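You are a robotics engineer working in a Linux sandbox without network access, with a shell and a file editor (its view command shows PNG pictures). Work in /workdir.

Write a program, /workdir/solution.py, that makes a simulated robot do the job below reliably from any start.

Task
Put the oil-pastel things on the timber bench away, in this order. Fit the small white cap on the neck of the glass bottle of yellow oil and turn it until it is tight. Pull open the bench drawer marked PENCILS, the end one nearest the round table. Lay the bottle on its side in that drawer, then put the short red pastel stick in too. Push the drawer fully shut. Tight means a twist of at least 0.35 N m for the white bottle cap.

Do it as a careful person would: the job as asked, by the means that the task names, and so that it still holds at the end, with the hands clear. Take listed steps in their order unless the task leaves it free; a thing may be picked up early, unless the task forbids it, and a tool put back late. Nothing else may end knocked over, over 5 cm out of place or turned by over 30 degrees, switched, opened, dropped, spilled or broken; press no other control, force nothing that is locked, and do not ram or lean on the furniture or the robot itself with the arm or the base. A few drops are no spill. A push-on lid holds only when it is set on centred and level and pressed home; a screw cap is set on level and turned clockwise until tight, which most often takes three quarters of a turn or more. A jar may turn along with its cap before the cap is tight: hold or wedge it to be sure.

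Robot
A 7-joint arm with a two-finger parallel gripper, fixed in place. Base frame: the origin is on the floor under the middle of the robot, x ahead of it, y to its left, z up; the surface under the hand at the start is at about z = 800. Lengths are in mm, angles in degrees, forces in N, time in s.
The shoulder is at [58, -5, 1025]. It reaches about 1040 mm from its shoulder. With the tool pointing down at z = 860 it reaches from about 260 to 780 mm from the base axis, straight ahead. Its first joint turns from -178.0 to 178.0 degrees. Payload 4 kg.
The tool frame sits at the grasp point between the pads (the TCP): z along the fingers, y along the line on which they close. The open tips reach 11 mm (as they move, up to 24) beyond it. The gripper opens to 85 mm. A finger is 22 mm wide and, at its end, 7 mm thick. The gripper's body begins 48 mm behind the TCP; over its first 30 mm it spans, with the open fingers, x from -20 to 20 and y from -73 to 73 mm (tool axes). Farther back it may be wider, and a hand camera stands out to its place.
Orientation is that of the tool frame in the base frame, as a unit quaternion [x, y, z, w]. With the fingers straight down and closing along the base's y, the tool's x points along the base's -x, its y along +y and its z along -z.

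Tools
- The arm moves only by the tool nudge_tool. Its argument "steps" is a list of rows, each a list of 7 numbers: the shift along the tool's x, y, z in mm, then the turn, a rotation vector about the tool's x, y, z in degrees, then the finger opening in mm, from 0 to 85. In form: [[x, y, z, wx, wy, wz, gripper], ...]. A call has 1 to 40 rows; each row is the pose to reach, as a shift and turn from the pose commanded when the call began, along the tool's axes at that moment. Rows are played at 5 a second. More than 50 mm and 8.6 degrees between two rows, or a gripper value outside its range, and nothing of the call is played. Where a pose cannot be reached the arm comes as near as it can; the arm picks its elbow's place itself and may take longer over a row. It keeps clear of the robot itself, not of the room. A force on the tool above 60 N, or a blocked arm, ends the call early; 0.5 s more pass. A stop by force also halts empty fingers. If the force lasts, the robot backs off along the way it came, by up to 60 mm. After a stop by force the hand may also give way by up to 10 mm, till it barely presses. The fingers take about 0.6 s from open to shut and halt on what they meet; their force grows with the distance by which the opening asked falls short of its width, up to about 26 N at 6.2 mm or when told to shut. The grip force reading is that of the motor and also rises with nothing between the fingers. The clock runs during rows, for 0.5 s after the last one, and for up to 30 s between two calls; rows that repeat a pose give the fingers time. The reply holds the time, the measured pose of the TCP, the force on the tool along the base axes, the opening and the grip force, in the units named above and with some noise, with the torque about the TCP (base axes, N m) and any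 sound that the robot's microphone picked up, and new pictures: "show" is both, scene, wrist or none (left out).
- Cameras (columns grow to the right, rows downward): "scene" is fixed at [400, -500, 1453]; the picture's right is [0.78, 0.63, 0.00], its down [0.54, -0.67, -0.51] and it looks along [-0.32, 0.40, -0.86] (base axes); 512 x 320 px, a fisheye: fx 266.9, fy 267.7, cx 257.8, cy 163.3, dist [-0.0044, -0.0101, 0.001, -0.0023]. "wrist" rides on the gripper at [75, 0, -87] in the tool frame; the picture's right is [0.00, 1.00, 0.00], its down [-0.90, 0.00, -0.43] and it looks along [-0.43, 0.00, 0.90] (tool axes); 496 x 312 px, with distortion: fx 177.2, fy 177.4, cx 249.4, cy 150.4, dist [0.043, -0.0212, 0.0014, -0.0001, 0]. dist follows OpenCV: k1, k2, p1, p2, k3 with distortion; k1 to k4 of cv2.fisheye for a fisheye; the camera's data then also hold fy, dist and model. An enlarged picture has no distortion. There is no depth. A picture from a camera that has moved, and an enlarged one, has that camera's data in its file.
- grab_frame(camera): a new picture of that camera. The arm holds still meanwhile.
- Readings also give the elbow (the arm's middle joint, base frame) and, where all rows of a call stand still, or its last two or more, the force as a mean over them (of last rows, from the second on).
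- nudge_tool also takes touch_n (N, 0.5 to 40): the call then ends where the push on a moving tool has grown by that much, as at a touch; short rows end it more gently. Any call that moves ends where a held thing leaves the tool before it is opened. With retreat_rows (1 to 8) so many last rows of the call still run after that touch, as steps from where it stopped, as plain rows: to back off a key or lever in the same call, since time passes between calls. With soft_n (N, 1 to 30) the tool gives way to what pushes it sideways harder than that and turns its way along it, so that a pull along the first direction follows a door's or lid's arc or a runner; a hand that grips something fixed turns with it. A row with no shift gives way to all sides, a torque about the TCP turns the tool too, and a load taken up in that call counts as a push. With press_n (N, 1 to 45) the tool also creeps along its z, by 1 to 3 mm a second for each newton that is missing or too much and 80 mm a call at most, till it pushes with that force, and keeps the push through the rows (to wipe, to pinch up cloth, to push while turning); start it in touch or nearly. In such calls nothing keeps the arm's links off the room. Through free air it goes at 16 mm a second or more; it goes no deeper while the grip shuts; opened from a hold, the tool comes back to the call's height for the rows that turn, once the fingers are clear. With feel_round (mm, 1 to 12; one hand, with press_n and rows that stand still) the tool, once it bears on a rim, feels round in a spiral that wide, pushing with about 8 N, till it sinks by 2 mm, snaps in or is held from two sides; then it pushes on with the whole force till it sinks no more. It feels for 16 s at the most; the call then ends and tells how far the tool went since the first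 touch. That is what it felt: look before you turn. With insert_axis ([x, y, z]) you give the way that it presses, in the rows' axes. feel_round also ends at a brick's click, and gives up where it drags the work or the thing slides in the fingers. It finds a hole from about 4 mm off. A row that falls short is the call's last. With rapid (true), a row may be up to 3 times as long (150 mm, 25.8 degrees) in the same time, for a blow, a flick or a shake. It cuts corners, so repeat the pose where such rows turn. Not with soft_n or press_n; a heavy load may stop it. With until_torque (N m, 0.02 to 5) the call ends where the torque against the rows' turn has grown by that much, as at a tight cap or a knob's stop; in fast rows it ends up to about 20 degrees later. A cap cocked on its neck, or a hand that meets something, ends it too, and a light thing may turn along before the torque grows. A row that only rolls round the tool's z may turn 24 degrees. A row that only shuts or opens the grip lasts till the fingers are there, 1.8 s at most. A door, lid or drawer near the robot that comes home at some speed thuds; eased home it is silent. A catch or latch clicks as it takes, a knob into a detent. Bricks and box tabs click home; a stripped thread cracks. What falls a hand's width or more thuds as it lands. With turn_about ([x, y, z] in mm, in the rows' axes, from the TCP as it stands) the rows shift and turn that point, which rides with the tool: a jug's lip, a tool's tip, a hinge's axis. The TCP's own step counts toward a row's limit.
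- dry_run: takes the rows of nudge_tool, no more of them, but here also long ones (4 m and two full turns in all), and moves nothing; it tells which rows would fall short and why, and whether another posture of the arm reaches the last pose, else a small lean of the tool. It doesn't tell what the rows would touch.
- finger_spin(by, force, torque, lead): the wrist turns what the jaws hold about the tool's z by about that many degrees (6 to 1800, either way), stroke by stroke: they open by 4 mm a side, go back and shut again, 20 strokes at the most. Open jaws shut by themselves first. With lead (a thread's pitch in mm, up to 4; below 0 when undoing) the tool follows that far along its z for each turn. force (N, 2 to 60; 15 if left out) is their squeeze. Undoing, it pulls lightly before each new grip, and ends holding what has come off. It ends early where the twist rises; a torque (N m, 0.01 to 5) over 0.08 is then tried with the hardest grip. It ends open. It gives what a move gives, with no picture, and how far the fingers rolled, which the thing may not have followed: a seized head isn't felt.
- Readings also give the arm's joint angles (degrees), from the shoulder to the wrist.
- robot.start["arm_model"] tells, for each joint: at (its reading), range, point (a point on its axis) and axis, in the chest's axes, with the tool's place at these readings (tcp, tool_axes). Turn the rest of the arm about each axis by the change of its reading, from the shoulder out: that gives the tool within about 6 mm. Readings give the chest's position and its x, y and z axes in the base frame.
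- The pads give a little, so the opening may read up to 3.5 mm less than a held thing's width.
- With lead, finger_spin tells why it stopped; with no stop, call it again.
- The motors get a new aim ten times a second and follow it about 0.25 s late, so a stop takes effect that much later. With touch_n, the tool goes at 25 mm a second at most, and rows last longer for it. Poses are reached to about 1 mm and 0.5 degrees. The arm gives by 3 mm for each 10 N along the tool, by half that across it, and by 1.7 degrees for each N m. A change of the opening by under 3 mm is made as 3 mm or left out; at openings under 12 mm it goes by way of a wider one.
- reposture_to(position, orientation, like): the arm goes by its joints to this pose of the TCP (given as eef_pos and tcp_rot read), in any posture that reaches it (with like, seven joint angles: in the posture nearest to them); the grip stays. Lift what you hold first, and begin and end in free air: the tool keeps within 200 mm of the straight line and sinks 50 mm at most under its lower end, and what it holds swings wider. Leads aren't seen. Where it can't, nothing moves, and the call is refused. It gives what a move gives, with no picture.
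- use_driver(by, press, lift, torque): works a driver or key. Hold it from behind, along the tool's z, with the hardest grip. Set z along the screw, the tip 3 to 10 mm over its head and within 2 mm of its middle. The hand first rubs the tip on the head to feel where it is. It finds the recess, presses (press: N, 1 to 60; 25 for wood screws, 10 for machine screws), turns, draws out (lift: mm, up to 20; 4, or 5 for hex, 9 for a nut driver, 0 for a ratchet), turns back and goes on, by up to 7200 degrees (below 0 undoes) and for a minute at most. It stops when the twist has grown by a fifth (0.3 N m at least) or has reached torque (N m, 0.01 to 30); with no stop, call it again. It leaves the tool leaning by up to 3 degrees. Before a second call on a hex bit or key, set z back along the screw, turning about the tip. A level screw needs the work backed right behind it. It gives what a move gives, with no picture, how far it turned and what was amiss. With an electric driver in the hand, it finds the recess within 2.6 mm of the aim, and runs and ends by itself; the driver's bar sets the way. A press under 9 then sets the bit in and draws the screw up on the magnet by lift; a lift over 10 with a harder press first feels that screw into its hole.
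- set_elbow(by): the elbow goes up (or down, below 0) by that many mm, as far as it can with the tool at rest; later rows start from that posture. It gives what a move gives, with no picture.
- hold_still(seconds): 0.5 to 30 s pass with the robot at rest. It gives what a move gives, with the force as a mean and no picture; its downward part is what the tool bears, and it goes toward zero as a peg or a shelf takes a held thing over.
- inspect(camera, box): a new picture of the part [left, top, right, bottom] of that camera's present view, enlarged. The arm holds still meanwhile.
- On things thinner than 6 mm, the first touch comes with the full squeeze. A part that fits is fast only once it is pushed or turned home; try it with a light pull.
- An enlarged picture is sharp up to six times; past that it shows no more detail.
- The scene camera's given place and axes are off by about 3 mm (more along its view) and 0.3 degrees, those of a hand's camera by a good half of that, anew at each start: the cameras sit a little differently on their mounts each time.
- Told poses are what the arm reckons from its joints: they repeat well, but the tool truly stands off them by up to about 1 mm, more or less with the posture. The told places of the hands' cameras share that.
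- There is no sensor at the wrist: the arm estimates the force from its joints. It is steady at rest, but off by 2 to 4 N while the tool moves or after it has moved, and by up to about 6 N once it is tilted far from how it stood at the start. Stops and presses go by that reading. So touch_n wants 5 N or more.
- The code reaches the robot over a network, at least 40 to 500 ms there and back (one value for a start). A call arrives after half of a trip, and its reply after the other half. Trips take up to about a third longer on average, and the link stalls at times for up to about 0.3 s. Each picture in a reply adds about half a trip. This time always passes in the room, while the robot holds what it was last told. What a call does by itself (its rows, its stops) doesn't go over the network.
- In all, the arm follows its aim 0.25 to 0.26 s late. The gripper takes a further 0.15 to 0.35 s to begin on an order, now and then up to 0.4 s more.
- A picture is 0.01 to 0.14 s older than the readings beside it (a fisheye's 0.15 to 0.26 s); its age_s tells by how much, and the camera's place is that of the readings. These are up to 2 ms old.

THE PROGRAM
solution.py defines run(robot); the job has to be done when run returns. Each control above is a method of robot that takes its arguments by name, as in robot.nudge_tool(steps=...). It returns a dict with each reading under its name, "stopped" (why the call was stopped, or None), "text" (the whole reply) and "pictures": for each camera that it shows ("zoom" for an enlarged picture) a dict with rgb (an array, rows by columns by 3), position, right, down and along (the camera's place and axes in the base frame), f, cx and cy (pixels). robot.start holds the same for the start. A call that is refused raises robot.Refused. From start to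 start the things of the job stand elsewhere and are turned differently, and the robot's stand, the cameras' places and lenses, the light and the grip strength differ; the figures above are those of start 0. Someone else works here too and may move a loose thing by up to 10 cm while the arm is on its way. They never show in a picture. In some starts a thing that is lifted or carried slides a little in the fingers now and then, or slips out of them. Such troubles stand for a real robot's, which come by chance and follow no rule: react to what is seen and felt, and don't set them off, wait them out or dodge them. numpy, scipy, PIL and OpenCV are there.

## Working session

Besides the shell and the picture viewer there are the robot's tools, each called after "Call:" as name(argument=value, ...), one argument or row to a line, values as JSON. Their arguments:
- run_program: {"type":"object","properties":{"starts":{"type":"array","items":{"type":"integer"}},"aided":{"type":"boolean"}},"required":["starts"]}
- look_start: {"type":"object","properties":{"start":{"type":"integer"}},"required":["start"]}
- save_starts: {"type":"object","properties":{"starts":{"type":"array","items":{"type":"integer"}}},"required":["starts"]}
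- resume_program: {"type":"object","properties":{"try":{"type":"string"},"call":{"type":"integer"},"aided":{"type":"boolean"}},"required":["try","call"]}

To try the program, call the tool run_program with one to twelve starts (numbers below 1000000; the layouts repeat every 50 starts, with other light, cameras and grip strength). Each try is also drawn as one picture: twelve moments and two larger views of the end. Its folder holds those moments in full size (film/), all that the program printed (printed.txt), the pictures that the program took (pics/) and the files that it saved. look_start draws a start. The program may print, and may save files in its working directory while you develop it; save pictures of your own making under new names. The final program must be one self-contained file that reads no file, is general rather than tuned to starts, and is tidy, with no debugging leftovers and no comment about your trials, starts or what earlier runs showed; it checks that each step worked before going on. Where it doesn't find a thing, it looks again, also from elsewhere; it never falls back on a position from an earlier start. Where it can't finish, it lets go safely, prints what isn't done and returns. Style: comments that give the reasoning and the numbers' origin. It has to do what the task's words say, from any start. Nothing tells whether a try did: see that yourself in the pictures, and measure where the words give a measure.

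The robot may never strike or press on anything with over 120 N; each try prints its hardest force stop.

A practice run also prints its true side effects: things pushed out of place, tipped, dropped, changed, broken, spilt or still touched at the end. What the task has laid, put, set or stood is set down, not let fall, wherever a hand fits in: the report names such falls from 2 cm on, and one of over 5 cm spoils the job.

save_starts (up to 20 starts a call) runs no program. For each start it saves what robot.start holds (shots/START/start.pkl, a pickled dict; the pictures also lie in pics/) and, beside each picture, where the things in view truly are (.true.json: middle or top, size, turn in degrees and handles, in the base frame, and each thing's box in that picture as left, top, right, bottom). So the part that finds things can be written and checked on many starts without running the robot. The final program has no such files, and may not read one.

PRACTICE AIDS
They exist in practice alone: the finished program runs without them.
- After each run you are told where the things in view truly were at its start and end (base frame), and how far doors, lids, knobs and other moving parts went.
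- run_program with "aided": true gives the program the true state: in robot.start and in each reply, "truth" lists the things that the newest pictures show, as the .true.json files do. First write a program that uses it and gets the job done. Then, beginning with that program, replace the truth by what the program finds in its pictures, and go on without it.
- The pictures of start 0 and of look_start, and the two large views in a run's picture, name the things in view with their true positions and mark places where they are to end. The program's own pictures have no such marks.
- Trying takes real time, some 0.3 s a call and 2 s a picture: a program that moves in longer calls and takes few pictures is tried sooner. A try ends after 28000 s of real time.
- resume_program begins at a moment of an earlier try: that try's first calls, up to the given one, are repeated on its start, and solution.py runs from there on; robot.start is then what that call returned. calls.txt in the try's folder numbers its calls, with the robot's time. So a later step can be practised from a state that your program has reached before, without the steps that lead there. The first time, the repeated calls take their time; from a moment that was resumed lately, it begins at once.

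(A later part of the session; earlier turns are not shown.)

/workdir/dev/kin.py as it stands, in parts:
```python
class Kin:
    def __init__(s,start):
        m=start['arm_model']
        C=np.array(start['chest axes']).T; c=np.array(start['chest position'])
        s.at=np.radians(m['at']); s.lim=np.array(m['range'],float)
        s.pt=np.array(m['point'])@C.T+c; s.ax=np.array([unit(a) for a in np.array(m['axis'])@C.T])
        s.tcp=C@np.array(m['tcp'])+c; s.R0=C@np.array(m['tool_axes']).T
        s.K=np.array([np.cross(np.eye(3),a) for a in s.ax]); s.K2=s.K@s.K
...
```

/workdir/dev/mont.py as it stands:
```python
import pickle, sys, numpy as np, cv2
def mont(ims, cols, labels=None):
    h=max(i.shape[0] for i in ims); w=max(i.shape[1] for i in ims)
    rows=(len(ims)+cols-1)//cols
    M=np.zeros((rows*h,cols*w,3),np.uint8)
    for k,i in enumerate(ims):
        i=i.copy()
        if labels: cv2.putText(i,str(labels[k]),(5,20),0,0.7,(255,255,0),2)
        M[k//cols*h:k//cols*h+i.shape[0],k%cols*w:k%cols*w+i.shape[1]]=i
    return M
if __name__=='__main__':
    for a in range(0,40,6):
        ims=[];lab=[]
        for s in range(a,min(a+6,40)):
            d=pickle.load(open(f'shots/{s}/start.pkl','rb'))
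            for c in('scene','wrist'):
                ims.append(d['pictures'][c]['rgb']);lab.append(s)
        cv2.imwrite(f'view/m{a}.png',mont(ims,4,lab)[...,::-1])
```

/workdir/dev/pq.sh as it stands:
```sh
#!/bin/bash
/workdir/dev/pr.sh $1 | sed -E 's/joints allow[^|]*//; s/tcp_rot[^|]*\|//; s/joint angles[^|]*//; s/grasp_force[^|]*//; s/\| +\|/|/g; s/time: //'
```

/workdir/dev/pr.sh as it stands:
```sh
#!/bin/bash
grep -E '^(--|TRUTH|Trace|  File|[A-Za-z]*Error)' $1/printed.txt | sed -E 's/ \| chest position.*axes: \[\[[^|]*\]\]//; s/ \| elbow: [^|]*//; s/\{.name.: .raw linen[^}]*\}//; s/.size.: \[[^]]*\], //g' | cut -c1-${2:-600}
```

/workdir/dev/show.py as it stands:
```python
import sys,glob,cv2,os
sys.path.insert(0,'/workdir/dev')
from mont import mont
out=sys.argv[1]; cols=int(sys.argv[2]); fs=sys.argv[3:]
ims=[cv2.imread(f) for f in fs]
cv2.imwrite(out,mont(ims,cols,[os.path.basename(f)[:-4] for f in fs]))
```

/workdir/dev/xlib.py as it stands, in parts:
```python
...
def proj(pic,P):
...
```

```bash
cd /workdir; dev/pr.sh runs/010* | sed -E 's/joints allow[^|]*//; s/tcp_rot[^|]*\|//; s/moment[^|]*//'; python3 dev/show.py view/a.png 3 runs/010*/pics/*wrist*.png
```

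```text
-- go time: 3.0 | eef_pos: [380.4, 366.2, 1049.9] |  force: [-0.5, -0.2, -1.9] | | grip_width: 85.3 | grasp_force: 0.1 | joint angles: [48.9, 20.5, -7.0, 81.5, 11.1, 72.6, 61.7]| 
-- go time: 5.5 | eef_pos: [350.5, 367.3, 1006.7] |  force: [-1.5, 0.2, 0.8] | | grip_width: 85.3 | grasp_force: 0.1 | joint angles: [98.9, 19.7, 23.9, 113.1, 53.6, 50.7, -23.3]| 
-- go time: 7.7 | eef_pos: [351.9, 366.1, 757.2] |  force: [0.3, -0.2, -1.1] | | grip_width: 35.6 | grasp_force: 0.0 | joint angles: [100.5, 56.5, 28.2, 121.2, 88.4, 24.6, -82.0]| 
-- go time: 9.8 | eef_pos: [409.5, 368.0, 704.4] |  force: [-1.5, 0.1, -0.5] | | grip_width: 35.6 | grasp_force: 0.1 | joint angles: [92.1, 65.2, 28.0, 116.1, 106.4, 23.0, -97.4]| 
-- go time: 11.3 | eef_pos: [418.5, 367.5, 694.6] |  force: [-3.4, 1.8, -0.8] | | grip_width: 35.6 | grasp_force: 0.0 | joint angles: [90.5, 66.8, 27.2, 114.9, 108.0, 24.1, -99.3]| 
-- grip time: 13.9 | eef_pos: [418.8, 367.3, 695.1] |  force: [-2.7, 2.1, 1.2] | mean force: [-2.93, 2.0, 0.14] | | grip_width: 9.7 | grasp_force: 26.3 | joint angles: [90.5, 66.7, 27.2, 115.0, 108.1, 24.1, -99.2]| 
-- go time: 15.6 | eef_pos: [370.5, 367.4, 695.3] |  force: [1.2, 2.0, -0.7] | | grip_width: 9.7 | grasp_force: 25.7 | joint angles: [96.2, 66.1, 24.9, 117.2, 99.5, 26.1, -96.4]| 
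-- go time: 17.3 | eef_pos: [320.6, 367.1, 695.2] |  force: [2.0, 1.7, -1.1] | | grip_width: 9.7 | grasp_force: 25.8 | joint angles: [101.4, 65.3, 21.4, 118.3, 89.9, 29.2, -92.5]| 
-- go time: 19.0 | eef_pos: [269.9, 367.1, 695.3] |  force: [1.7, 2.7, -1.6] | | grip_width: 9.7 | grasp_force: 25.7 | joint angles: [105.7, 64.3, 16.7, 118.3, 80.7, 33.4, -88.8]| 
-- go time: 20.7 | eef_pos: [220.1, 367.2, 695.3] |  force: [2.2, 3.9, -1.6] | | grip_width: 9.7 | grasp_force: 25.8 | joint angles: [108.8, 63.5, 10.6, 117.0, 73.1, 39.3, -86.4]| 
-- go time: 22.2 | eef_pos: [191.6, 367.0, 695.4] |  force: [-4.9, 0.9, 0.1] | | grip_width: 9.7 | grasp_force: 26.1 | joint angles: [109.4, 63.1, 6.0, 115.8, 70.2, 43.7, -85.9]| | stops so far: 1 | stopped in row 5: the arm was blocked (hand on something outside); the commanded pose is now the measured one
-- grip time: 24.7 | eef_pos: [193.8, 367.9, 695.2] |  force: [-1.8, 0.9, -0.6] | mean force: [-2.53, 0.77, -0.41] | | grip_width: 35.3 | grasp_force: 0.1 | joint angles: [109.2, 63.1, 6.2, 115.8, 70.4, 43.5, -85.9]| | stops so far: 1
-- go time: 26.6 | eef_pos: [149.4, 367.1, 735.1] |  force: [-2.0, 0.9, -1.5] | | grip_width: 35.3 | grasp_force: 0.0 | joint angles: [108.8, 57.3, -3.0, 115.4, 65.0, 53.4, -82.5]| | stops so far: 1
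-- go time: 28.8 | eef_pos: [149.8, 366.4, 985.4] |  force: [-0.4, 0.1, -0.8] | | grip_width: 35.3 | grasp_force: 0.0 | joint angles: [89.6, 26.5, -29.0, 110.0, 53.4, 83.3, -53.9]| | stops so far: 1
-- go time: 30.6 | eef_pos: [330.8, 366.6, 949.4] |  force: [-1.6, -0.3, -0.6] | | grip_width: 35.3 | grasp_force: 0.1 | joint angles: [49.3, 22.3, -26.4, 106.8, 43.4, 53.9, -10.1]| | stops so far: 1
-- go time: 33.9 | eef_pos: [328.7, 367.4, 950.1] |  force: [-0.9, 1.1, -0.7] | | grip_width: 35.3 | grasp_force: 0.0 | joint angles: [58.1, 20.5, -10.1, 104.5, 28.4, 50.9, -84.8]| | stops so far: 1
-- go time: 35.5 | eef_pos: [331.2, 365.5, 849.4] |  force: [-1.4, 0.2, -0.6] | | grip_width: 35.3 | grasp_force: 0.0 | joint angles: [62.2, 30.1, -4.4, 112.4, 37.4, 34.9, -96.1]| | stops so far: 1
```

View /workdir/view/a.png

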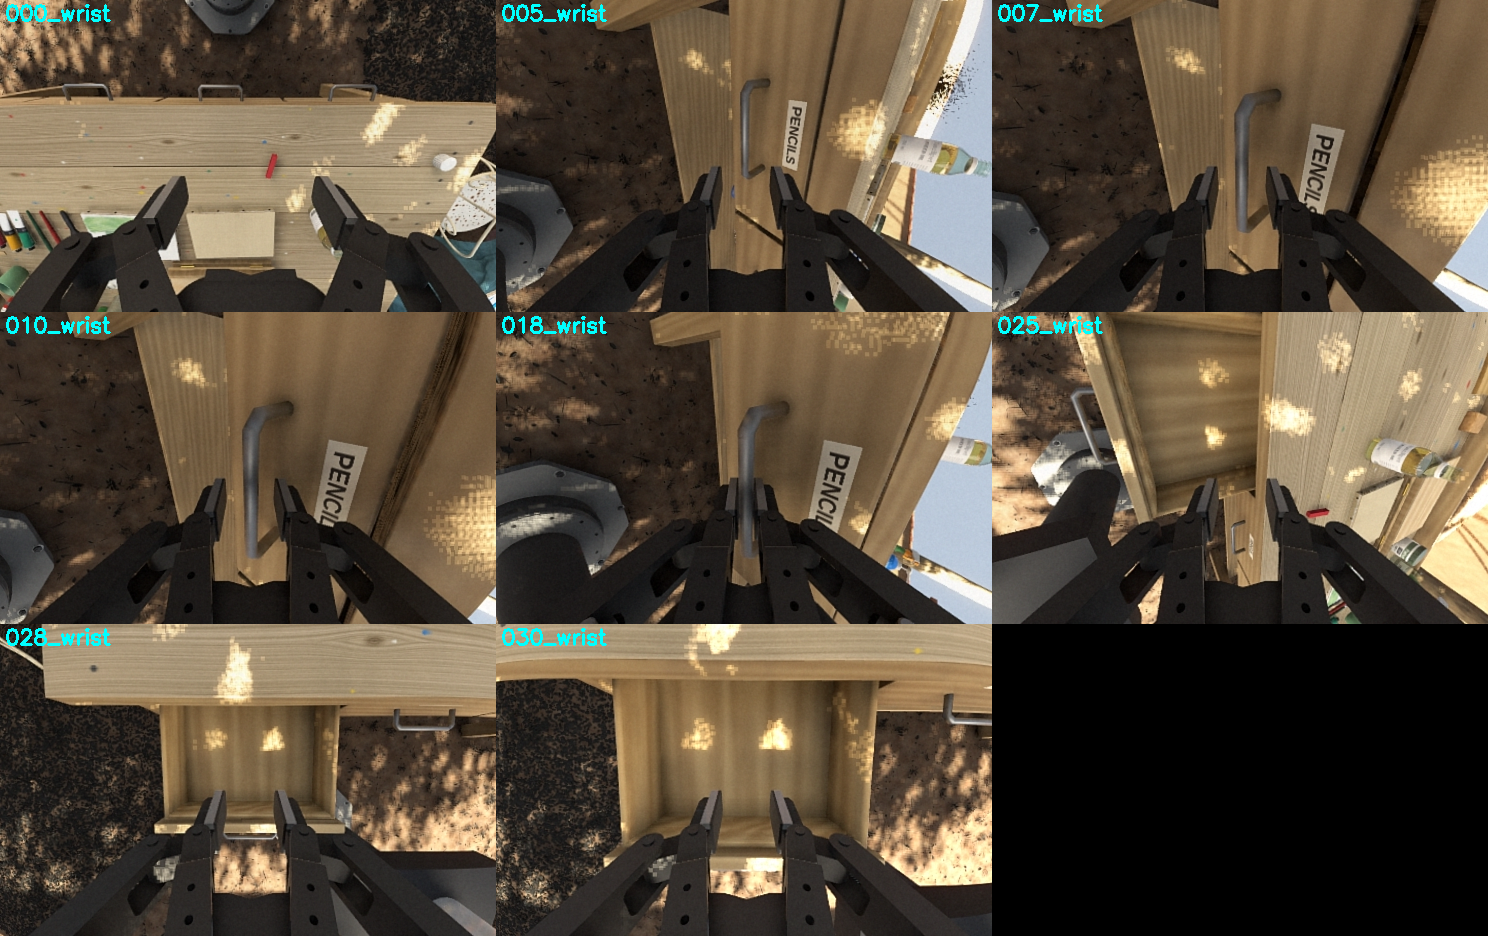

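```bash
cd /workdir; cat > dev/t3.py <<'E'
exec(open('dev/xlib.py').read()); exec(open('dev/kin.py').read())
from mont import mont
def fproj(pic,P):
    P=np.atleast_2d(P)-pic['position']
    x=P@pic['right'];y=P@pic['down'];z=P@pic['along']
    r=np.hypot(x,y);th=np.arctan2(r,z);d=pic['dist']
    t=th*(1+d[0]*th**2+d[1]*th**4+d[2]*th**6+d[3]*th**8)
    return np.c_[pic['cx']+pic['f']*t*x/r,pic['cy']+pic['fy']*t*y/r]
ims=[];lab=[]
for s in range(40):
    sc=pickle.load(open(f'shots/{s}/start.pkl','rb'))['pictures']['scene']
    P=np.array([[-55,165,z] for z in range(740,1700,100)],float)
    uv=fproj(sc,P); ins=(uv[:,0]>0)&(uv[:,0]<512)&(uv[:,1]>0)&(uv[:,1]<320)
    if ins.sum()>=4:
        im=sc['rgb'].copy()
        for u in uv: cv2.circle(im,tuple(int(a) for a in u),2,(255,0,0),-1)
        ims.append(im);lab.append(f'{s} {sc["position"]}')
print(lab)
cv2.imwrite('view/a.png',mont(ims[:9],3,lab)[...,::-1])
E
python3 dev/t3.py
```

```text
['0 [ 400. -500. 1453.]', '4 [ 220.  650. 1293.]', '6 [  50.  500. 1453.]', '8 [ 220.  650. 1453.]', '10 [ 220. -500. 1453.]', '13 [  50. -650. 1293.]', '16 [ 400.  500. 1293.]', '18 [ 220. -650. 1293.]', '20 [ 220. -500. 1453.]', '21 [  50.  650. 1453.]', '22 [ 220. -650. 1293.]', '23 [  50.  650. 1293.]', '29 [ 400.  650. 1453.]', '30 [  50.  500. 1293.]', '32 [ 220. -500. 1293.]', '33 [  50.  650. 1293.]', '37 [  50.  500. 1293.]', '39 [ 220. -650. 1293.]']
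```

View /workdir/view/a.png

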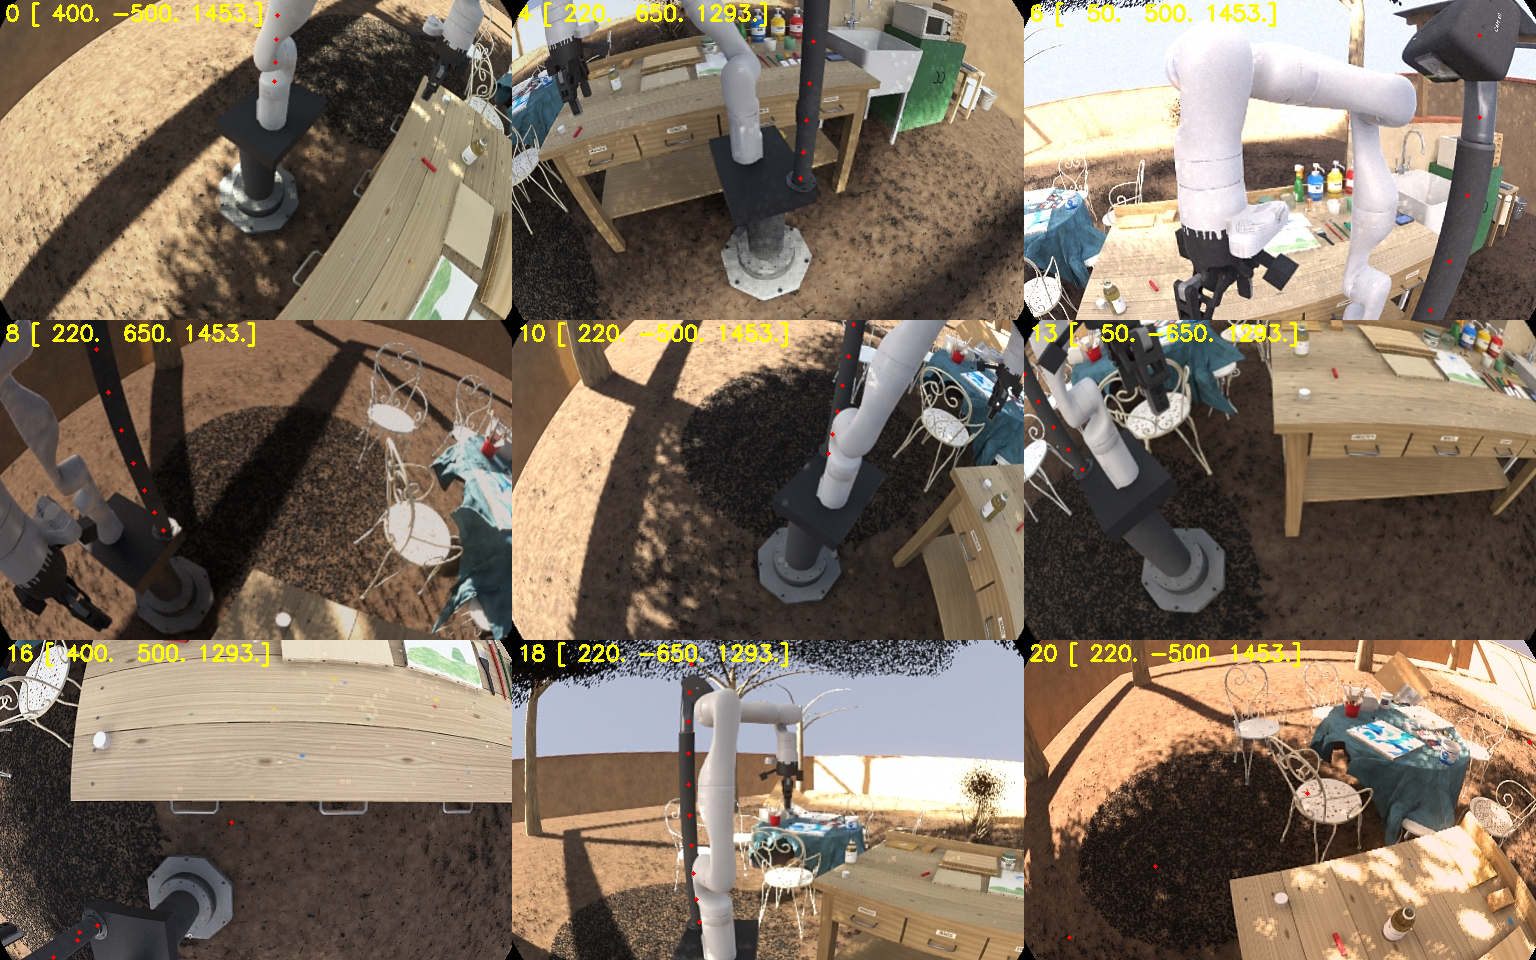

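```bash
cd /workdir; cat > dev/t4.py <<'E'
exec(open('dev/xlib.py').read()); exec(open('dev/kin.py').read())
from mont import mont
exec(open('dev/t3.py').read().split('ims=[]')[0].split('import mont')[1])
L=lambda n:pickle.load(open(f'runs/010_start0/{n}.pkl','rb'))
def box(im,pic,lo,hi,col,sc):
    import itertools
    C=list(itertools.product(*zip(lo,hi)))
    for a,b in itertools.combinations(C,2):
        if sum(x!=y for x,y in zip(a,b))==1:
            uv=proj(pic,np.linspace(a,b,12))
            cv2.polylines(im,[np.round((uv+.5)*sc).astype(np.int32)],False,col,1)
ims=[]
for n in ('d2','d3','d1'):
    p=L(n); im=cv2.resize(p['rgb'],None,fx=2,fy=2,interpolation=cv2.INTER_CUBIC); d=227
    box(im,p,(465-d,367-162,632),(483-d,367+162,755),(255,0,0),2)
    box(im,p,(483-d,367-140,638),(450,367+140,740),(0,255,255),2)
    ims.append(im)
SP=[(0,0,-250,48),(0,0,-200,48),(0,0,-155,46),(0,0,-112,42),(58,25,-165,28),(58,-25,-165,28),(80,0,-95,28),(55,0,-120,22),(0,48,-78,24),(0,-48,-78,24),(0,56,-42,19),(0,-56,-42,19),(0,48,-10,13),(0,-48,-10,13),(0,0,-72,30)]
for s,roi in((6,(100,130,330,320)),(9,(340,90,512,320))):
    st=pickle.load(open(f'shots/{s}/start.pkl','rb')); sc=st['pictures']['scene']
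    R=Rot.from_quat(st['tcp_rot']).as_matrix(); im=cv2.resize(sc['rgb'],None,fx=3,fy=3,interpolation=cv2.INTER_CUBIC)
    for *c,r in SP:
        P=st['eef_pos']+R@c; uv=fproj(sc,P)[0]
        cv2.circle(im,tuple(int((a+.5)*3) for a in uv),int(3*r*sc['f']/np.linalg.norm(P-sc['position'])),(255,0,0),1)
    ims.append(im[roi[1]*3:roi[3]*3,roi[0]*3:roi[2]*3][:624])
cv2.imwrite('view/a.png',mont(ims[:2]+ims[3:],2)[...,::-1])
for s in range(40):
    print(s,pickle.load(open(f'shots/{s}/start.pkl','rb'))['joint angles'],end='; ')
E
python3 dev/t4.py
```

```text
0 [-27.1, 21.2, -59.8, 82.9, 18.3, 86.3, 147.8]; 1 [105.8, -35.1, 64.5, 88.5, 32.9, 105.6, 144.0]; 2 [-74.1, 8.0, 21.8, 79.0, -3.0, 93.6, -84.4]; 3 [54.3, 3.6, -2.0, 83.2, 0.1, 93.2, 123.7]; 4 [-33.1, 27.9, -75.1, 83.4, 26.8, 88.9, 139.3]; 5 [2.6, 26.6, -35.7, 64.6, 15.1, 93.2, 145.5]; 6 [63.8, 4.3, 2.8, 78.1, -0.2, 97.7, 119.0]; 7 [-11.2, 29.2, -50.9, 69.0, 22.3, 91.4, 144.7]; 8 [68.6, 15.7, 9.2, 78.5, -2.5, 85.9, 120.4]; 9 [16.4, 26.6, -23.5, 64.4, 10.3, 90.9, 142.6]; 10 [40.0, 13.7, -1.8, 73.1, 0.4, 93.3, 138.3]; 11 [57.7, 3.7, 2.8, 78.5, -0.2, 98.0, 125.1]; 12 [-36.9, 29.0, -74.9, 76.3, 28.0, 94.8, 146.6]; 13 [-79.6, 6.3, 0.1, 83.0, 0.1, 90.8, -100.3]; 14 [-61.1, 6.4, 20.3, 75.0, -2.2, 99.0, -99.0]; 15 [48.6, 33.3, 94.6, 86.0, -33.3, 95.9, -137.0]; 16 [71.5, 5.3, 0.6, 80.2, -0.1, 94.5, 109.2]; 17 [-51.0, 35.4, -88.3, 81.1, 35.7, 96.3, 147.5]; 18 [50.2, 3.2, -2.3, 81.3, 0.1, 95.3, 127.5]; 19 [-16.7, 13.1, 20.7, 71.0, -4.6, 96.7, -143.7]; 20 [-66.2, 18.7, 20.3, 79.0, -6.4, 83.4, -93.7]; 21 [66.7, 4.6, 2.4, 78.6, -0.2, 96.8, 115.7]; 22 [-27.9, 10.2, 16.6, 75.7, -2.9, 94.5, -135.7]; 23 [51.1, 3.3, -3.0, 88.9, 0.2, 87.8, 125.8]; 24 [94.0, 7.0, 9.8, 78.6, -1.2, 94.4, 95.7]; 25 [-39.0, 10.6, 6.1, 85.6, -1.1, 83.9, -134.9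]; 26 [18.8, 1.7, -11.7, 83.8, 0.4, 94.5, 149.5]; 27 [-7.9, 13.0, 28.3, 77.4, -6.1, 91.1, -144.6]; 28 [-87.7, 8.1, 1.0, 91.4, -0.1, 80.5, -91.4]; 29 [-56.4, 15.4, 0.0, 81.6, 0.0, 82.9, -123.6]; 30 [-6.7, 0.3, 6.6, 86.7, 0.0, 93.0, -166.7]; 31 [44.4, 14.2, -2.0, 81.0, 0.5, 84.7, 133.7]; 32 [9.4, 13.3, 36.8, 84.1, -8.0, 85.2, -152.7]; 33 [-50.3, 14.9, 1.6, 83.1, -0.4, 81.9, -128.0]; 34 [116.3, -16.6, 77.3, 86.4, 16.4, 97.1, 142.6]; 35 [58.0, 15.7, -0.8, 81.0, 0.2, 83.3, 121.1]; 36 [-26.9, 13.5, 17.1, 71.5, -3.9, 95.5, -136.7]; 37 [-23.0, 13.7, 23.8, 75.3, -5.5, 92.1, -134.0]; 38 [-13.2, 0.6, 8.8, 84.9, -0.1, 94.5, -157.9]; 39 [-55.4, 16.5, 16.3, 78.9, -4.7, 85.3, -108.5]; 
```

View /workdir/view/a.png

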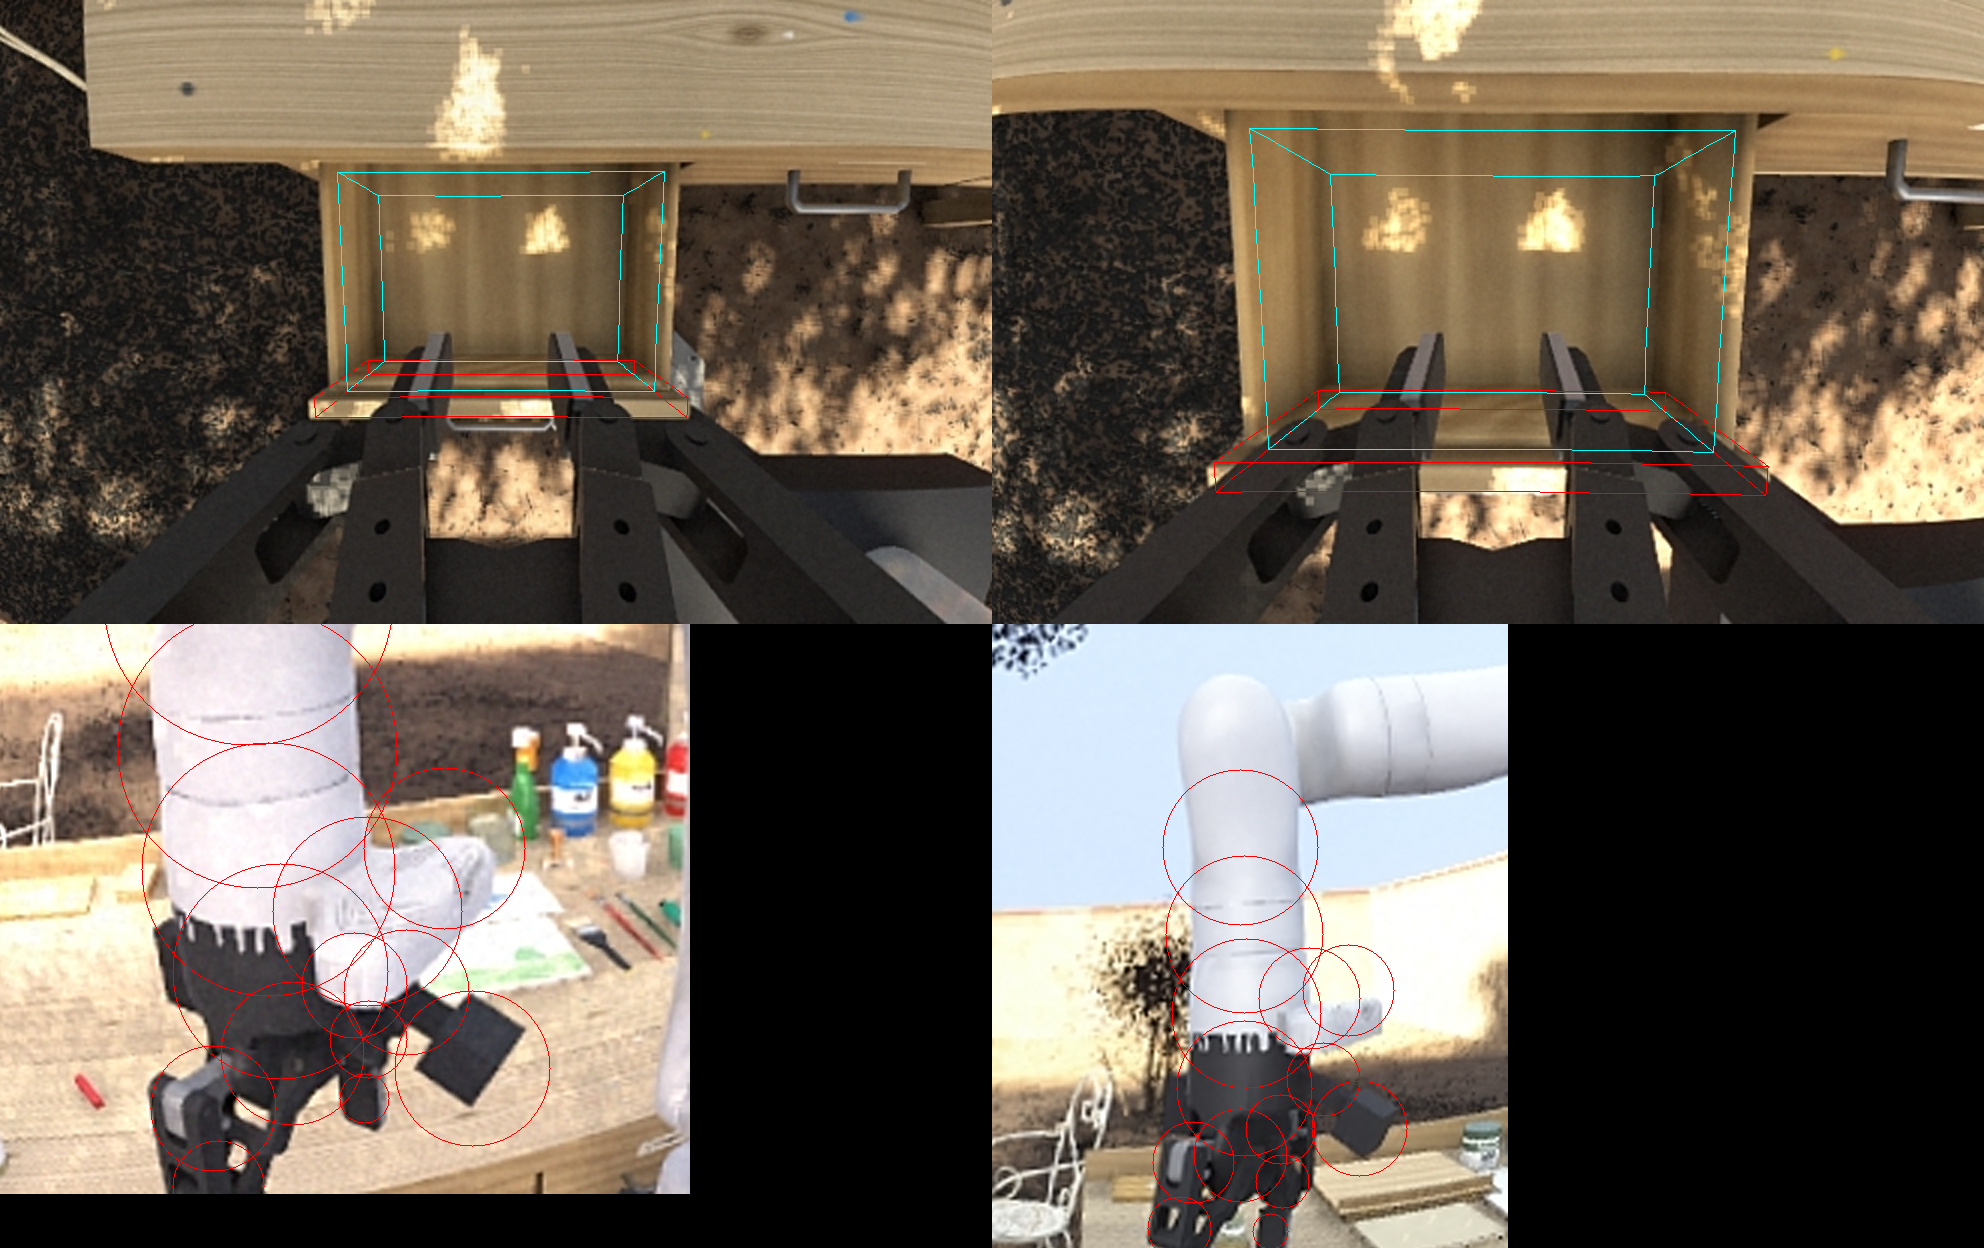

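```bash
cd /workdir; mkdir -p dev/parts; cat > dev/t5.py <<'E'
exec(open('dev/xlib.py').read())
from mont import mont
exec(open('dev/t3.py').read().split('ims=[]')[0].split('import mont')[1])
ims=[];lab=[]
for s in range(40):
    sc=pickle.load(open(f'shots/{s}/start.pkl','rb'))['pictures']['scene']
    c=np.array([-25,160,1440.]); uv=fproj(sc,c)[0]
    if 0<uv[0]<512 and -10<uv[1]<320:
        im=sc['rgb'].copy()
        cv2.circle(im,tuple(int(a) for a in uv),int(75*sc['f']/np.linalg.norm(c-sc['position'])),(255,0,0),1)
        ims.append(im);lab.append(f'{s} {sc["position"]}')
cv2.imwrite('view/a.png',mont(ims[:6],3,lab)[...,::-1])
E
python3 dev/t5.py
```

```text
(no output)
```

View /workdir/view/a.png

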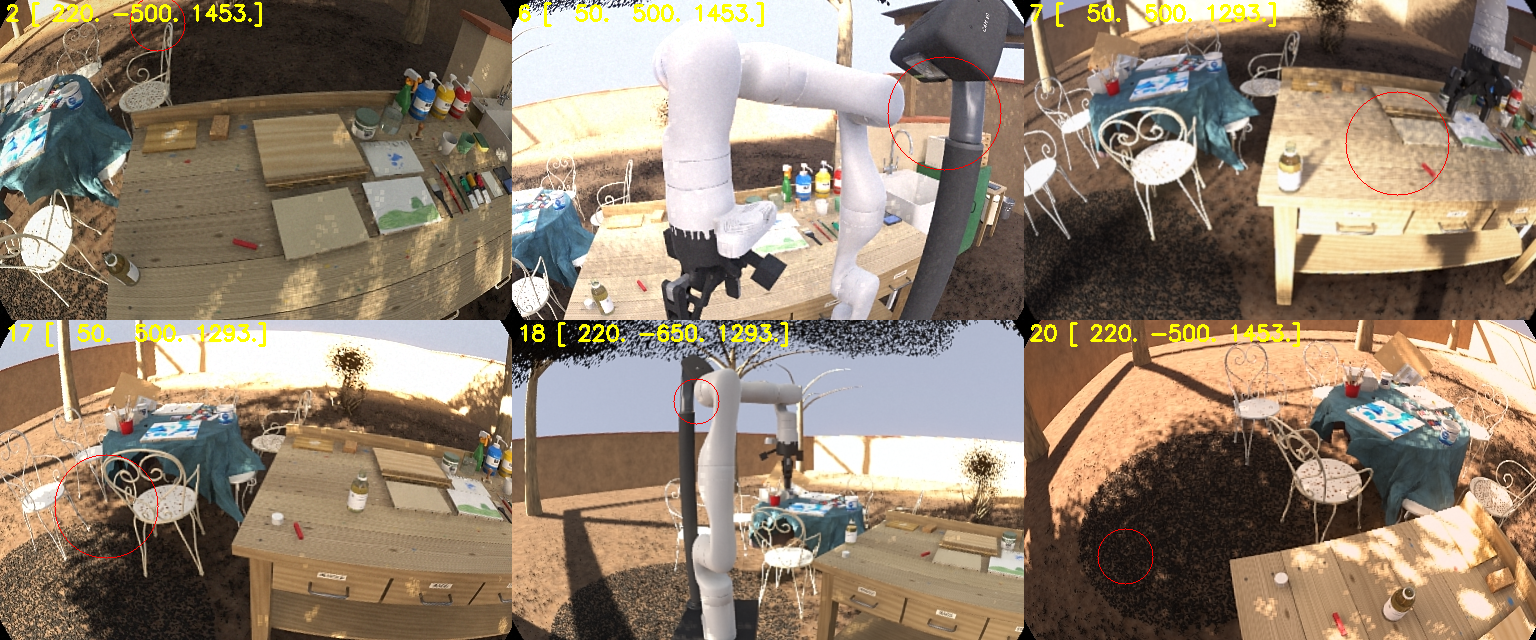

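```bash
cd /workdir; cat > dev/parts/a_head.py <<'E'
"""Cap the oil bottle, then put it and the red pastel away in the PENCILS drawer.

Everything is found with the wrist camera, because the scene camera need not
show the bench at all.  Lengths are in mm, angles in degrees, forces in N.
Poses are 4 x 4 matrices in the base frame.
"""
import itertools
from collections import namedtuple

import cv2
import numpy as np
from scipy.spatial.transform import Rotation

# The furniture, measured in wrist pictures.  Bench frame: origin on the floor
# under the top's front corner at the round table's end (the left one for who
# faces the drawers), x into the bench, y to the left.
BENCH_Z = 800.0
BENCH_LENGTH, BENCH_DEPTH = 1900.0, 850.0
DRAWER_Y = -280.0                 # middle of the end drawer, the PENCILS one
HANDLE_X, HANDLE_Z = -25.0, 690.0
HANDLE_LENGTH, HANDLE_WIDTH = 110.0, 10.0
FRONT_X, FRONT_THICKNESS, FRONT_HALF_WIDTH = 15.0, 18.0, 164.0
DRAWER_HALF_WIDTH, DRAWER_FLOOR_Z, DRAWER_TOP_Z = 141.0, 638.0, 756.0

# The things, measured likewise; heights count from their foot.
CAP_RADIUS, CAP_HEIGHT = 17.0, 22.0
BOTTLE_RADIUS, BOTTLE_HEIGHT = 29.0, 143.0
CAPPED_HEIGHT = 147.0
BOTTLE_GRIP_HEIGHT = 62.0         # about its centre of mass, so it hangs level
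PASTEL_LENGTH, PASTEL_WIDTH = 64.0, 12.0

UP = np.array([0.0, 0.0, 1.0])


class Stuck(Exception):
    """A step can't be finished."""


# ---------------------------------------------------------------- geometry

def unit(vector):
    return vector / np.linalg.norm(vector, axis=-1, keepdims=True)


def level(heading):
    """The horizontal unit vector with that heading."""
    angle = np.radians(heading)
    return np.array([np.cos(angle), np.sin(angle), 0.0])


def heading_of(vector):
    return np.degrees(np.arctan2(vector[1], vector[0]))


def wrapped(angle, period=360.0):
    return (angle + period / 2) % period - period / 2


def at_height(point, z):
    return np.array([point[0], point[1], z], float)


def apart(a, b):
    """Horizontal distance."""
    return np.hypot(a[0] - b[0], a[1] - b[1])


def turn(axis, angle):
    return Rotation.from_euler(axis, angle, degrees=True).as_matrix()


def make_pose(position, rotation):
    pose = np.eye(4)
    pose[:3, :3], pose[:3, 3] = rotation, position
    return pose


def tool_pose(position, heading, pitch, roll=0.0):
    """The fingers point along heading, pitch below the horizontal.  Without
    roll they close horizontally and the camera rides on top."""
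    z = level(heading) * np.cos(np.radians(pitch)) - UP * np.sin(np.radians(pitch))
    y = level(heading - 90)
    return make_pose(position, np.column_stack([np.cross(y, z), y, z]) @ turn("z", roll))


def placed(pose, position):
    return make_pose(position, pose[:3, :3])


def shifted(pose, offset):
    return placed(pose, pose[:3, 3] + offset)


def raised_to(pose, z):
    return placed(pose, at_height(pose[:3, 3], z))


def backed(pose, distance):
    return shifted(pose, -distance * pose[:3, 2])


def rolled(pose, angle):
    return make_pose(pose[:3, 3], pose[:3, :3] @ turn("z", angle))


def to_base(frame, points):
    return np.asarray(points, float) @ frame[:3, :3].T + frame[:3, 3]


def to_local(frame, points):
    return (np.asarray(points, float) - frame[:3, 3]) @ frame[:3, :3]


# Obstacles are functions that give each point's distance from them.

def box(frame, low, high):
    middle, half = np.add(high, low) / 2, np.subtract(high, low) / 2

    def distance(points):
        beyond = np.abs(to_local(frame, points) - middle) - half
        return np.linalg.norm(np.maximum(beyond, 0), axis=-1) + np.minimum(beyond.max(axis=-1), 0)
    return distance


def rod(start, end, radius):
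    start, span = np.asarray(start, float), np.subtract(end, start)

    def distance(points):
        part = np.clip((points - start) @ span / (span @ span), 0, 1)
        return np.linalg.norm(points - start - part[..., None] * span, axis=-1) - radius
    return distance


def distance_from(obstacles, points):
    return np.min([obstacle(points) for obstacle in obstacles], axis=0)
E
cat > dev/parts/b_plan.py <<'E'


# ---------------------------------------------------------------- planning

# The robot's own stand, measured in pictures.  The arm doesn't avoid it by
# itself, and the plate is as high as the drawer.
PLATE = box(np.eye(4), (-88, -132, 700), (162, 215, 740))
STAND = [PLATE,
         rod((0, 0, 0), (0, 0, 700), 75),                 # pedestal
         rod((-55, 165, 740), (-55, 165, 1500), 25),      # camera mast
         rod((-50, 165, 1545), (-10, 150, 1545), 65)]     # its head

WRIST_BEHIND_TCP = 309.5          # from robot.start["arm_model"]
WRIST_REACH = (255.0, 727.0)      # from the shoulder, with the elbow 4+ deg off its ends

Plan = namedtuple("Plan", "poses cost note", defaults=(0.0, None))


def hand_spheres(opening):
    """Rows of x, y, z, radius in the tool frame that cover the hand, but for
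    the finger tips, which are meant to come close to things."""
    half = opening / 2
    spheres = [(0, 0, -250, 48), (0, 0, -200, 46), (0, 0, -155, 44), (0, 0, -112, 42), (0, 0, -76, 30),
               (80, 0, -98, 22), (55, 0, -120, 20)]       # the last two: camera and bracket
    for side in (-1, 1):
        spheres += [(56, side * 28, -160, 26), (0, side * (41 + 0.25 * half), -72, 22),
                    (0, side * (18 + 0.85 * half), -40, 17), (0, side * (4 + half), -10, 12)]
    return np.array(spheres, float)


class Planner:
    """The arm's kinematics, and the choice of a way and a posture for a move."""

    def __init__(self, start):
        model = start["arm_model"]
        chest = make_pose(start["chest position"], np.array(start["chest axes"]).T)
        self.zero = np.array(model["at"])
        self.low, self.high = np.array(model["range"], float).T
        self.points = to_base(chest, model["point"])
        self.axes = unit(np.array(model["axis"]) @ chest[:3, :3].T)
        self.tool = chest @ make_pose(model["tcp"], np.array(model["tool_axes"]).T)
        self.shoulder = at_height(self.points[0], self.points[1][2])
        self.column = rod(at_height(self.shoulder, 740), self.shoulder, 65)

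    def forward(self, joints):
        """Tool poses, and the joints' points and axes, for many postures at once."""
        angles = np.radians(joints - self.zero)[..., None, None]
        moved = np.tile(np.eye(4), (len(joints), 1, 1))
        points, axes = np.empty((2, len(joints), 7, 3))
        for j, (point, axis) in enumerate(zip(self.points, self.axes)):
            rotation = moved[:, :3, :3]
            points[:, j], axes[:, j] = rotation @ point + moved[:, :3, 3], rotation @ axis
            skew = np.cross(np.eye(3), axis)
            rotation = rotation @ (np.eye(3) + np.sin(angles[:, j]) * skew
                                   + (1 - np.cos(angles[:, j])) * (skew @ skew))
            moved[:, :3, :3], moved[:, :3, 3] = rotation, points[:, j] - rotation @ point
        return moved @ self.tool, points, axes

    def solve(self, targets, joints, rounds):
        """Least-motion inverse kinematics, which is how the arm itself follows
        rows.  Gives the joints and the error left (1 degree counts as 5 mm)."""
        lever = 300.0
        for left in range(rounds, -1, -1):
            poses, points, axes = self.forward(joints)
            twist = Rotation.from_matrix(targets[:, :3, :3] @ poses[:, :3, :3].transpose(0, 2, 1))
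            error = np.hstack([targets[:, :3, 3] - poses[:, :3, 3], lever * twist.as_rotvec()])
            if left == 0 or np.abs(error).max() < 0.3:
                return joints, np.linalg.norm(error, axis=1)
            rates = np.concatenate([np.cross(axes, poses[:, None, :3, 3] - points), lever * axes], axis=2)
            damped = rates.transpose(0, 2, 1) @ rates + 100 * np.eye(6)
            step = np.degrees(rates @ np.linalg.solve(damped, error[..., None]))[..., 0]
            joints = joints + step * np.minimum(1, 25 / (np.abs(step).max(axis=1, keepdims=True) + 1e-9))

    def hand_clearance(self, poses, obstacles, opening):
        spheres = hand_spheres(opening)
        centres = spheres[:, :3] @ np.swapaxes(poses[..., :3, :3], -1, -2) + poses[..., None, :3, 3]
        return (distance_from(obstacles + STAND + [self.column], centres) - spheres[:, 3]).min(axis=-1)

    def clearance(self, joints, obstacles, opening):
        """The least gap that the arm leaves.  Its links, some 45 mm in radius,
        count as thicker because their place is only predicted."""
        poses, points, _ = self.forward(joints)
        shoulder, elbow, wrist = points[:, 1, None], points[:, 3, None], points[:, 5, None]
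        upper = shoulder + np.linspace(0.3, 1, 8)[:, None] * (elbow - shoulder)
        fore = elbow + np.linspace(0.2, 1, 5)[:, None] * (wrist - elbow)
        links = distance_from(obstacles + STAND, np.concatenate([upper, fore], axis=1)).min(axis=1)
        links = np.minimum(links, self.column(fore).min(axis=1))
        return np.minimum(links - 72, self.hand_clearance(poses, obstacles, opening))

    def joint_room(self, joints):
        return np.minimum(joints - self.low, self.high - joints).min(axis=-1)

    def within_reach(self, poses):
        wrists = poses[..., :3, 3] - WRIST_BEHIND_TCP * poses[..., :3, 2]
        reach = np.linalg.norm(wrists - self.shoulder, axis=-1)
        return (reach > WRIST_REACH[0]) & (reach < WRIST_REACH[1])

    def admits(self, poses, obstacles, opening):
        """A quick test of single poses that leaves the arm's links aside."""
        poses = np.asarray(poses)
        return self.within_reach(poses) & (self.hand_clearance(poses, obstacles, opening) > 4)

    def postures(self, targets):
        """Ten postures for each pose: five places of the elbow, the wrist bent either way."""
        swings = np.tile([0.0, -15, 15, -35, 35], len(targets))
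        owner = np.repeat(np.arange(len(targets)), 5)
        wrists = targets[owner, :3, 3] - WRIST_BEHIND_TCP * targets[owner, :3, 2] - self.shoulder
        seeds = np.tile([0.0, 45, 0, 80, 0, 60, 0], (len(owner), 1))
        seeds[:, 0], seeds[:, 2] = heading_of(wrists.T) + swings, 2 * swings
        joints, error = self.solve(targets[owner], seeds, 40)
        flipped = joints * [1, 1, 1, 1, 1, -1, 1] + [0, 0, 0, 0, 180, 0, 180]
        joints = wrapped(np.vstack([joints, flipped]))
        good = (np.tile(error, 2) < 1) & (self.joint_room(joints) > 3)
        return joints[good], np.tile(owner, 2)[good]

    def choose(self, plans, obstacles, opening, now, stay=False):
        """The best of some plans and the posture to begin it in, or None.

        A plan is a chain of poses joined by straight moves.  Each is played
        through from each posture (with stay: from the present one alone), and
        is rated by the least room it leaves to obstacles and joint ends.
        """
        if not plans:
            return None
        fit = self.admits([plan.poses for plan in plans], obstacles, opening).all(axis=1)
        plans = sorted(itertools.compress(plans, fit), key=lambda plan: plan.cost)
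        for first in range(0, min(len(plans), 600), 100):
            batch = plans[first:first + 100]
            chains = np.array([plan.poses for plan in batch])
            if stay:
                starts, owner = np.tile(now, (len(batch), 1)), np.arange(len(batch))
                chains = np.concatenate([self.forward(starts)[0][:, None], chains], axis=1)
            else:
                starts, owner = self.postures(chains[:, 0])
            room = self.play(chains[owner], starts, obstacles, opening)
            if (room > 0).any():
                effort = 0.02 * np.abs(starts - now).max(axis=1) + 0.04 * np.abs(starts[:, 2])
                rating = room - effort - np.array([plan.cost for plan in batch])[owner]
                best = np.argmax(np.where(room > 0, rating, -np.inf))
                return batch[owner[best]], starts[best]
        return None

    def play(self, chains, joints, obstacles, opening):
        """The least room along each chain, up to 25; 0 where it can't be followed."""
        room, joints = np.full(len(chains), 25.0), joints.copy()
        for leg in range(chains.shape[1] - 1):
            begin, end = chains[:, leg], chains[:, leg + 1]
            shift = end[:, :3, 3] - begin[:, :3, 3]
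            twist = Rotation.from_matrix(end[:, :3, :3] @ begin[:, :3, :3].transpose(0, 2, 1)).as_rotvec()
            steps = 1 + int(max(np.linalg.norm(shift, axis=1).max(initial=0) / 35,
                                np.degrees(np.linalg.norm(twist, axis=1).max(initial=0)) / 12))
            for part in np.linspace(0, 1, steps + 1)[1:]:
                live = np.flatnonzero(room > 0)
                if not len(live):
                    return room
                targets = begin[live]
                targets[:, :3, 3] += part * shift[live]
                targets[:, :3, :3] = Rotation.from_rotvec(part * twist[live]).as_matrix() @ targets[:, :3, :3]
                reached, error = self.solve(targets, joints[live], 4)
                here = np.minimum(self.clearance(reached, obstacles, opening) - 3,
                                  2 * (self.joint_room(reached) - 5))
                # A leap of the joints means a singular posture on the way.
                smooth = (error < 2) & (np.abs(reached - joints[live]).max(axis=1) < 35)
                room[live], joints[live] = np.where(smooth, np.minimum(room[live], here), 0), reached
        return room

    def route(self, now, goal, obstacles, opening):
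        """Postures to pass from now to goal: straight if that is clear, else by one more."""
        need = min(15, self.clearance(np.array([now, goal]), obstacles, opening).min() - 3)

        def clear(a, b):
            steps = np.linspace(a, b, 2 + int(np.abs(b - a).max() / 4))
            return self.clearance(steps, obstacles, opening).min() >= need
        if clear(now, goal):
            return [goal]
        random = np.random.default_rng(0)
        spread = random.normal(size=(600, 7)) * random.uniform(5, 50, size=(600, 1))
        vias = np.clip((now + goal) / 2 + spread, self.low + 8, self.high - 8)
        vias = vias[self.clearance(vias, obstacles, opening) > need + 10]
        for via in sorted(vias, key=lambda q: np.linalg.norm(q - now) + np.linalg.norm(q - goal)):
            if clear(now, via) and clear(via, goal):
                return [via, goal]
        raise Stuck("the arm has no clear way")


# ---------------------------------------------------------------- moving

class Hand:
    """The robot's calls, in terms of base-frame poses."""

    def __init__(self, robot):
        self.robot = robot
        self.planner = Planner(robot.start)
        self.reading = robot.start
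        self.opening = 85.0

    @property
    def pose(self):
        return make_pose(self.reading["eef_pos"], Rotation.from_quat(self.reading["tcp_rot"]).as_matrix())

    @property
    def position(self):
        return np.array(self.reading["eef_pos"])

    @property
    def joints(self):
        return np.array(self.reading["joint angles"])

    @property
    def width(self):
        return self.reading["grip_width"]

    def play(self, rows, **options):
        """Play rows of shift and turn; tells whether they ran to their end."""
        steps = [[*map(float, row), float(self.opening)] for row in rows]
        self.reading = self.robot.nudge_tool(steps=steps, **options)
        return not self.reading["stopped"]

    def move(self, target, speed=200.0, spin=40.0, **options):
        """Go straight to a pose, easing in and out; speeds are the peaks, per second."""
        relative = np.linalg.inv(self.pose) @ target
        whole = np.r_[relative[:3, 3], Rotation.from_matrix(relative[:3, :3]).as_rotvec(degrees=True)]
        # Rows come 5 a second; a cosine ramp peaks at pi / 2 times its mean speed.
        count = 1 + int(5 * np.pi / 2 * max(np.linalg.norm(whole[:3]) / speed, np.linalg.norm(whole[3:]) / spin))
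        if count > 40:
            halfway = self.pose @ make_pose(whole[:3] / 2, Rotation.from_rotvec(whole[3:] / 2, degrees=True).as_matrix())
            return self.move(halfway, speed, spin, **options) and self.move(target, speed, spin, **options)
        return self.play(np.outer((1 - np.cos(np.pi * np.arange(1, count + 1) / count)) / 2, whole), **options)

    def go(self, *targets, **options):
        """Moves through free air, which have to arrive."""
        for target in targets:
            if not self.move(target, **options) or np.linalg.norm(self.position - target[:3, 3]) > 12:
                raise Stuck("the arm didn't get where it was sent")

    def settle(self, target):
        """A move ends some 1 mm off, differently each time; so try again until it is close."""
        for _ in range(4):
            self.go(target)
            if np.linalg.norm(self.position - target[:3, 3]) < 0.9:
                return

    def feel(self, target, force=6.0, speed=20.0):
        """Creep toward a pose; tells whether something was touched on the way."""
        relative = np.linalg.inv(self.pose) @ target
        whole = np.r_[relative[:3, 3], Rotation.from_matrix(relative[:3, :3]).as_rotvec(degrees=True)]
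        count = min(40, 1 + int(5 * np.linalg.norm(whole[:3]) / speed))
        return not self.play(np.outer(np.arange(1, count + 1) / count, whole), touch_n=force)

    def grip(self, opening):
        """Open or shut the fingers and wait for them; gives their width."""
        self.opening = opening
        self.play(np.zeros((3, 6)))
        return self.width

    def travel(self, goal, obstacles):
        """Go by the joints to a posture."""
        for posture in self.planner.route(self.joints, goal, obstacles, self.opening):
            self.reposture(posture)

    def reposture(self, goal, splits=4):
        """The robot picks another, unchecked way when the tool would stray far
        from the straight line or sink, so such moves are made in halves."""
        if np.abs(goal - self.joints).max() < 1:
            return
        poses = self.planner.forward(np.linspace(self.joints, goal, 15))[0]
        path = poses[:, :3, 3]
        strays = np.linalg.norm(path - np.linspace(path[0], path[-1], 15), axis=1).max() > 140
        sinks = path[:, 2].min() < min(path[0, 2], path[-1, 2]) - 35
        if not (strays or sinks) or not splits:
            try:
                self.reading = self.robot.reposture_to(
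                    position=path[-1].tolist(), like=goal.tolist(),
                    orientation=Rotation.from_matrix(poses[-1, :3, :3]).as_quat().tolist())
            except self.robot.Refused:
                if not splits:
                    raise Stuck("the arm found no way to its next posture")
            else:
                if self.reading["stopped"]:
                    raise Stuck("the arm was stopped on its way")
                return
        self.reposture((self.joints + goal) / 2, splits - 1)
        self.reposture(goal, splits - 1)
E
python3 - <<'E'
import pickle
d=pickle.load(open('/workdir/shots/0/start.pkl','rb')); print(d['stopped'])
E
grep -n "stopped" runs/005_start15/printed.txt | cut -c1-50; grep -n "out of reach" runs/005_start15/printed.txt | cut -c1-50
```

```text
None
2:shot a {'position': array([ 554.8,  -49.9, 1037.
4:shot b {'position': array([553.2, -50.2, 913.7])
6:shot c {'position': array([553.4, -50.3, 913.6])
9:shot d {'position': array([ 515.5, -233.6, 1085.
11:shot e {'position': array([ 514.5, -234.7, 1062
12:-- go time: 18.8 | eef_pos: [590.7, -234.3, 954
13:shot f {'position': array([ 515. , -234.9, 1041
16:-- turn time: 25.7 | eef_pos: [590.5, -234.8, 9
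18:-- turn time: 27.2 | eef_pos: [590.1, -233.6, 9
```

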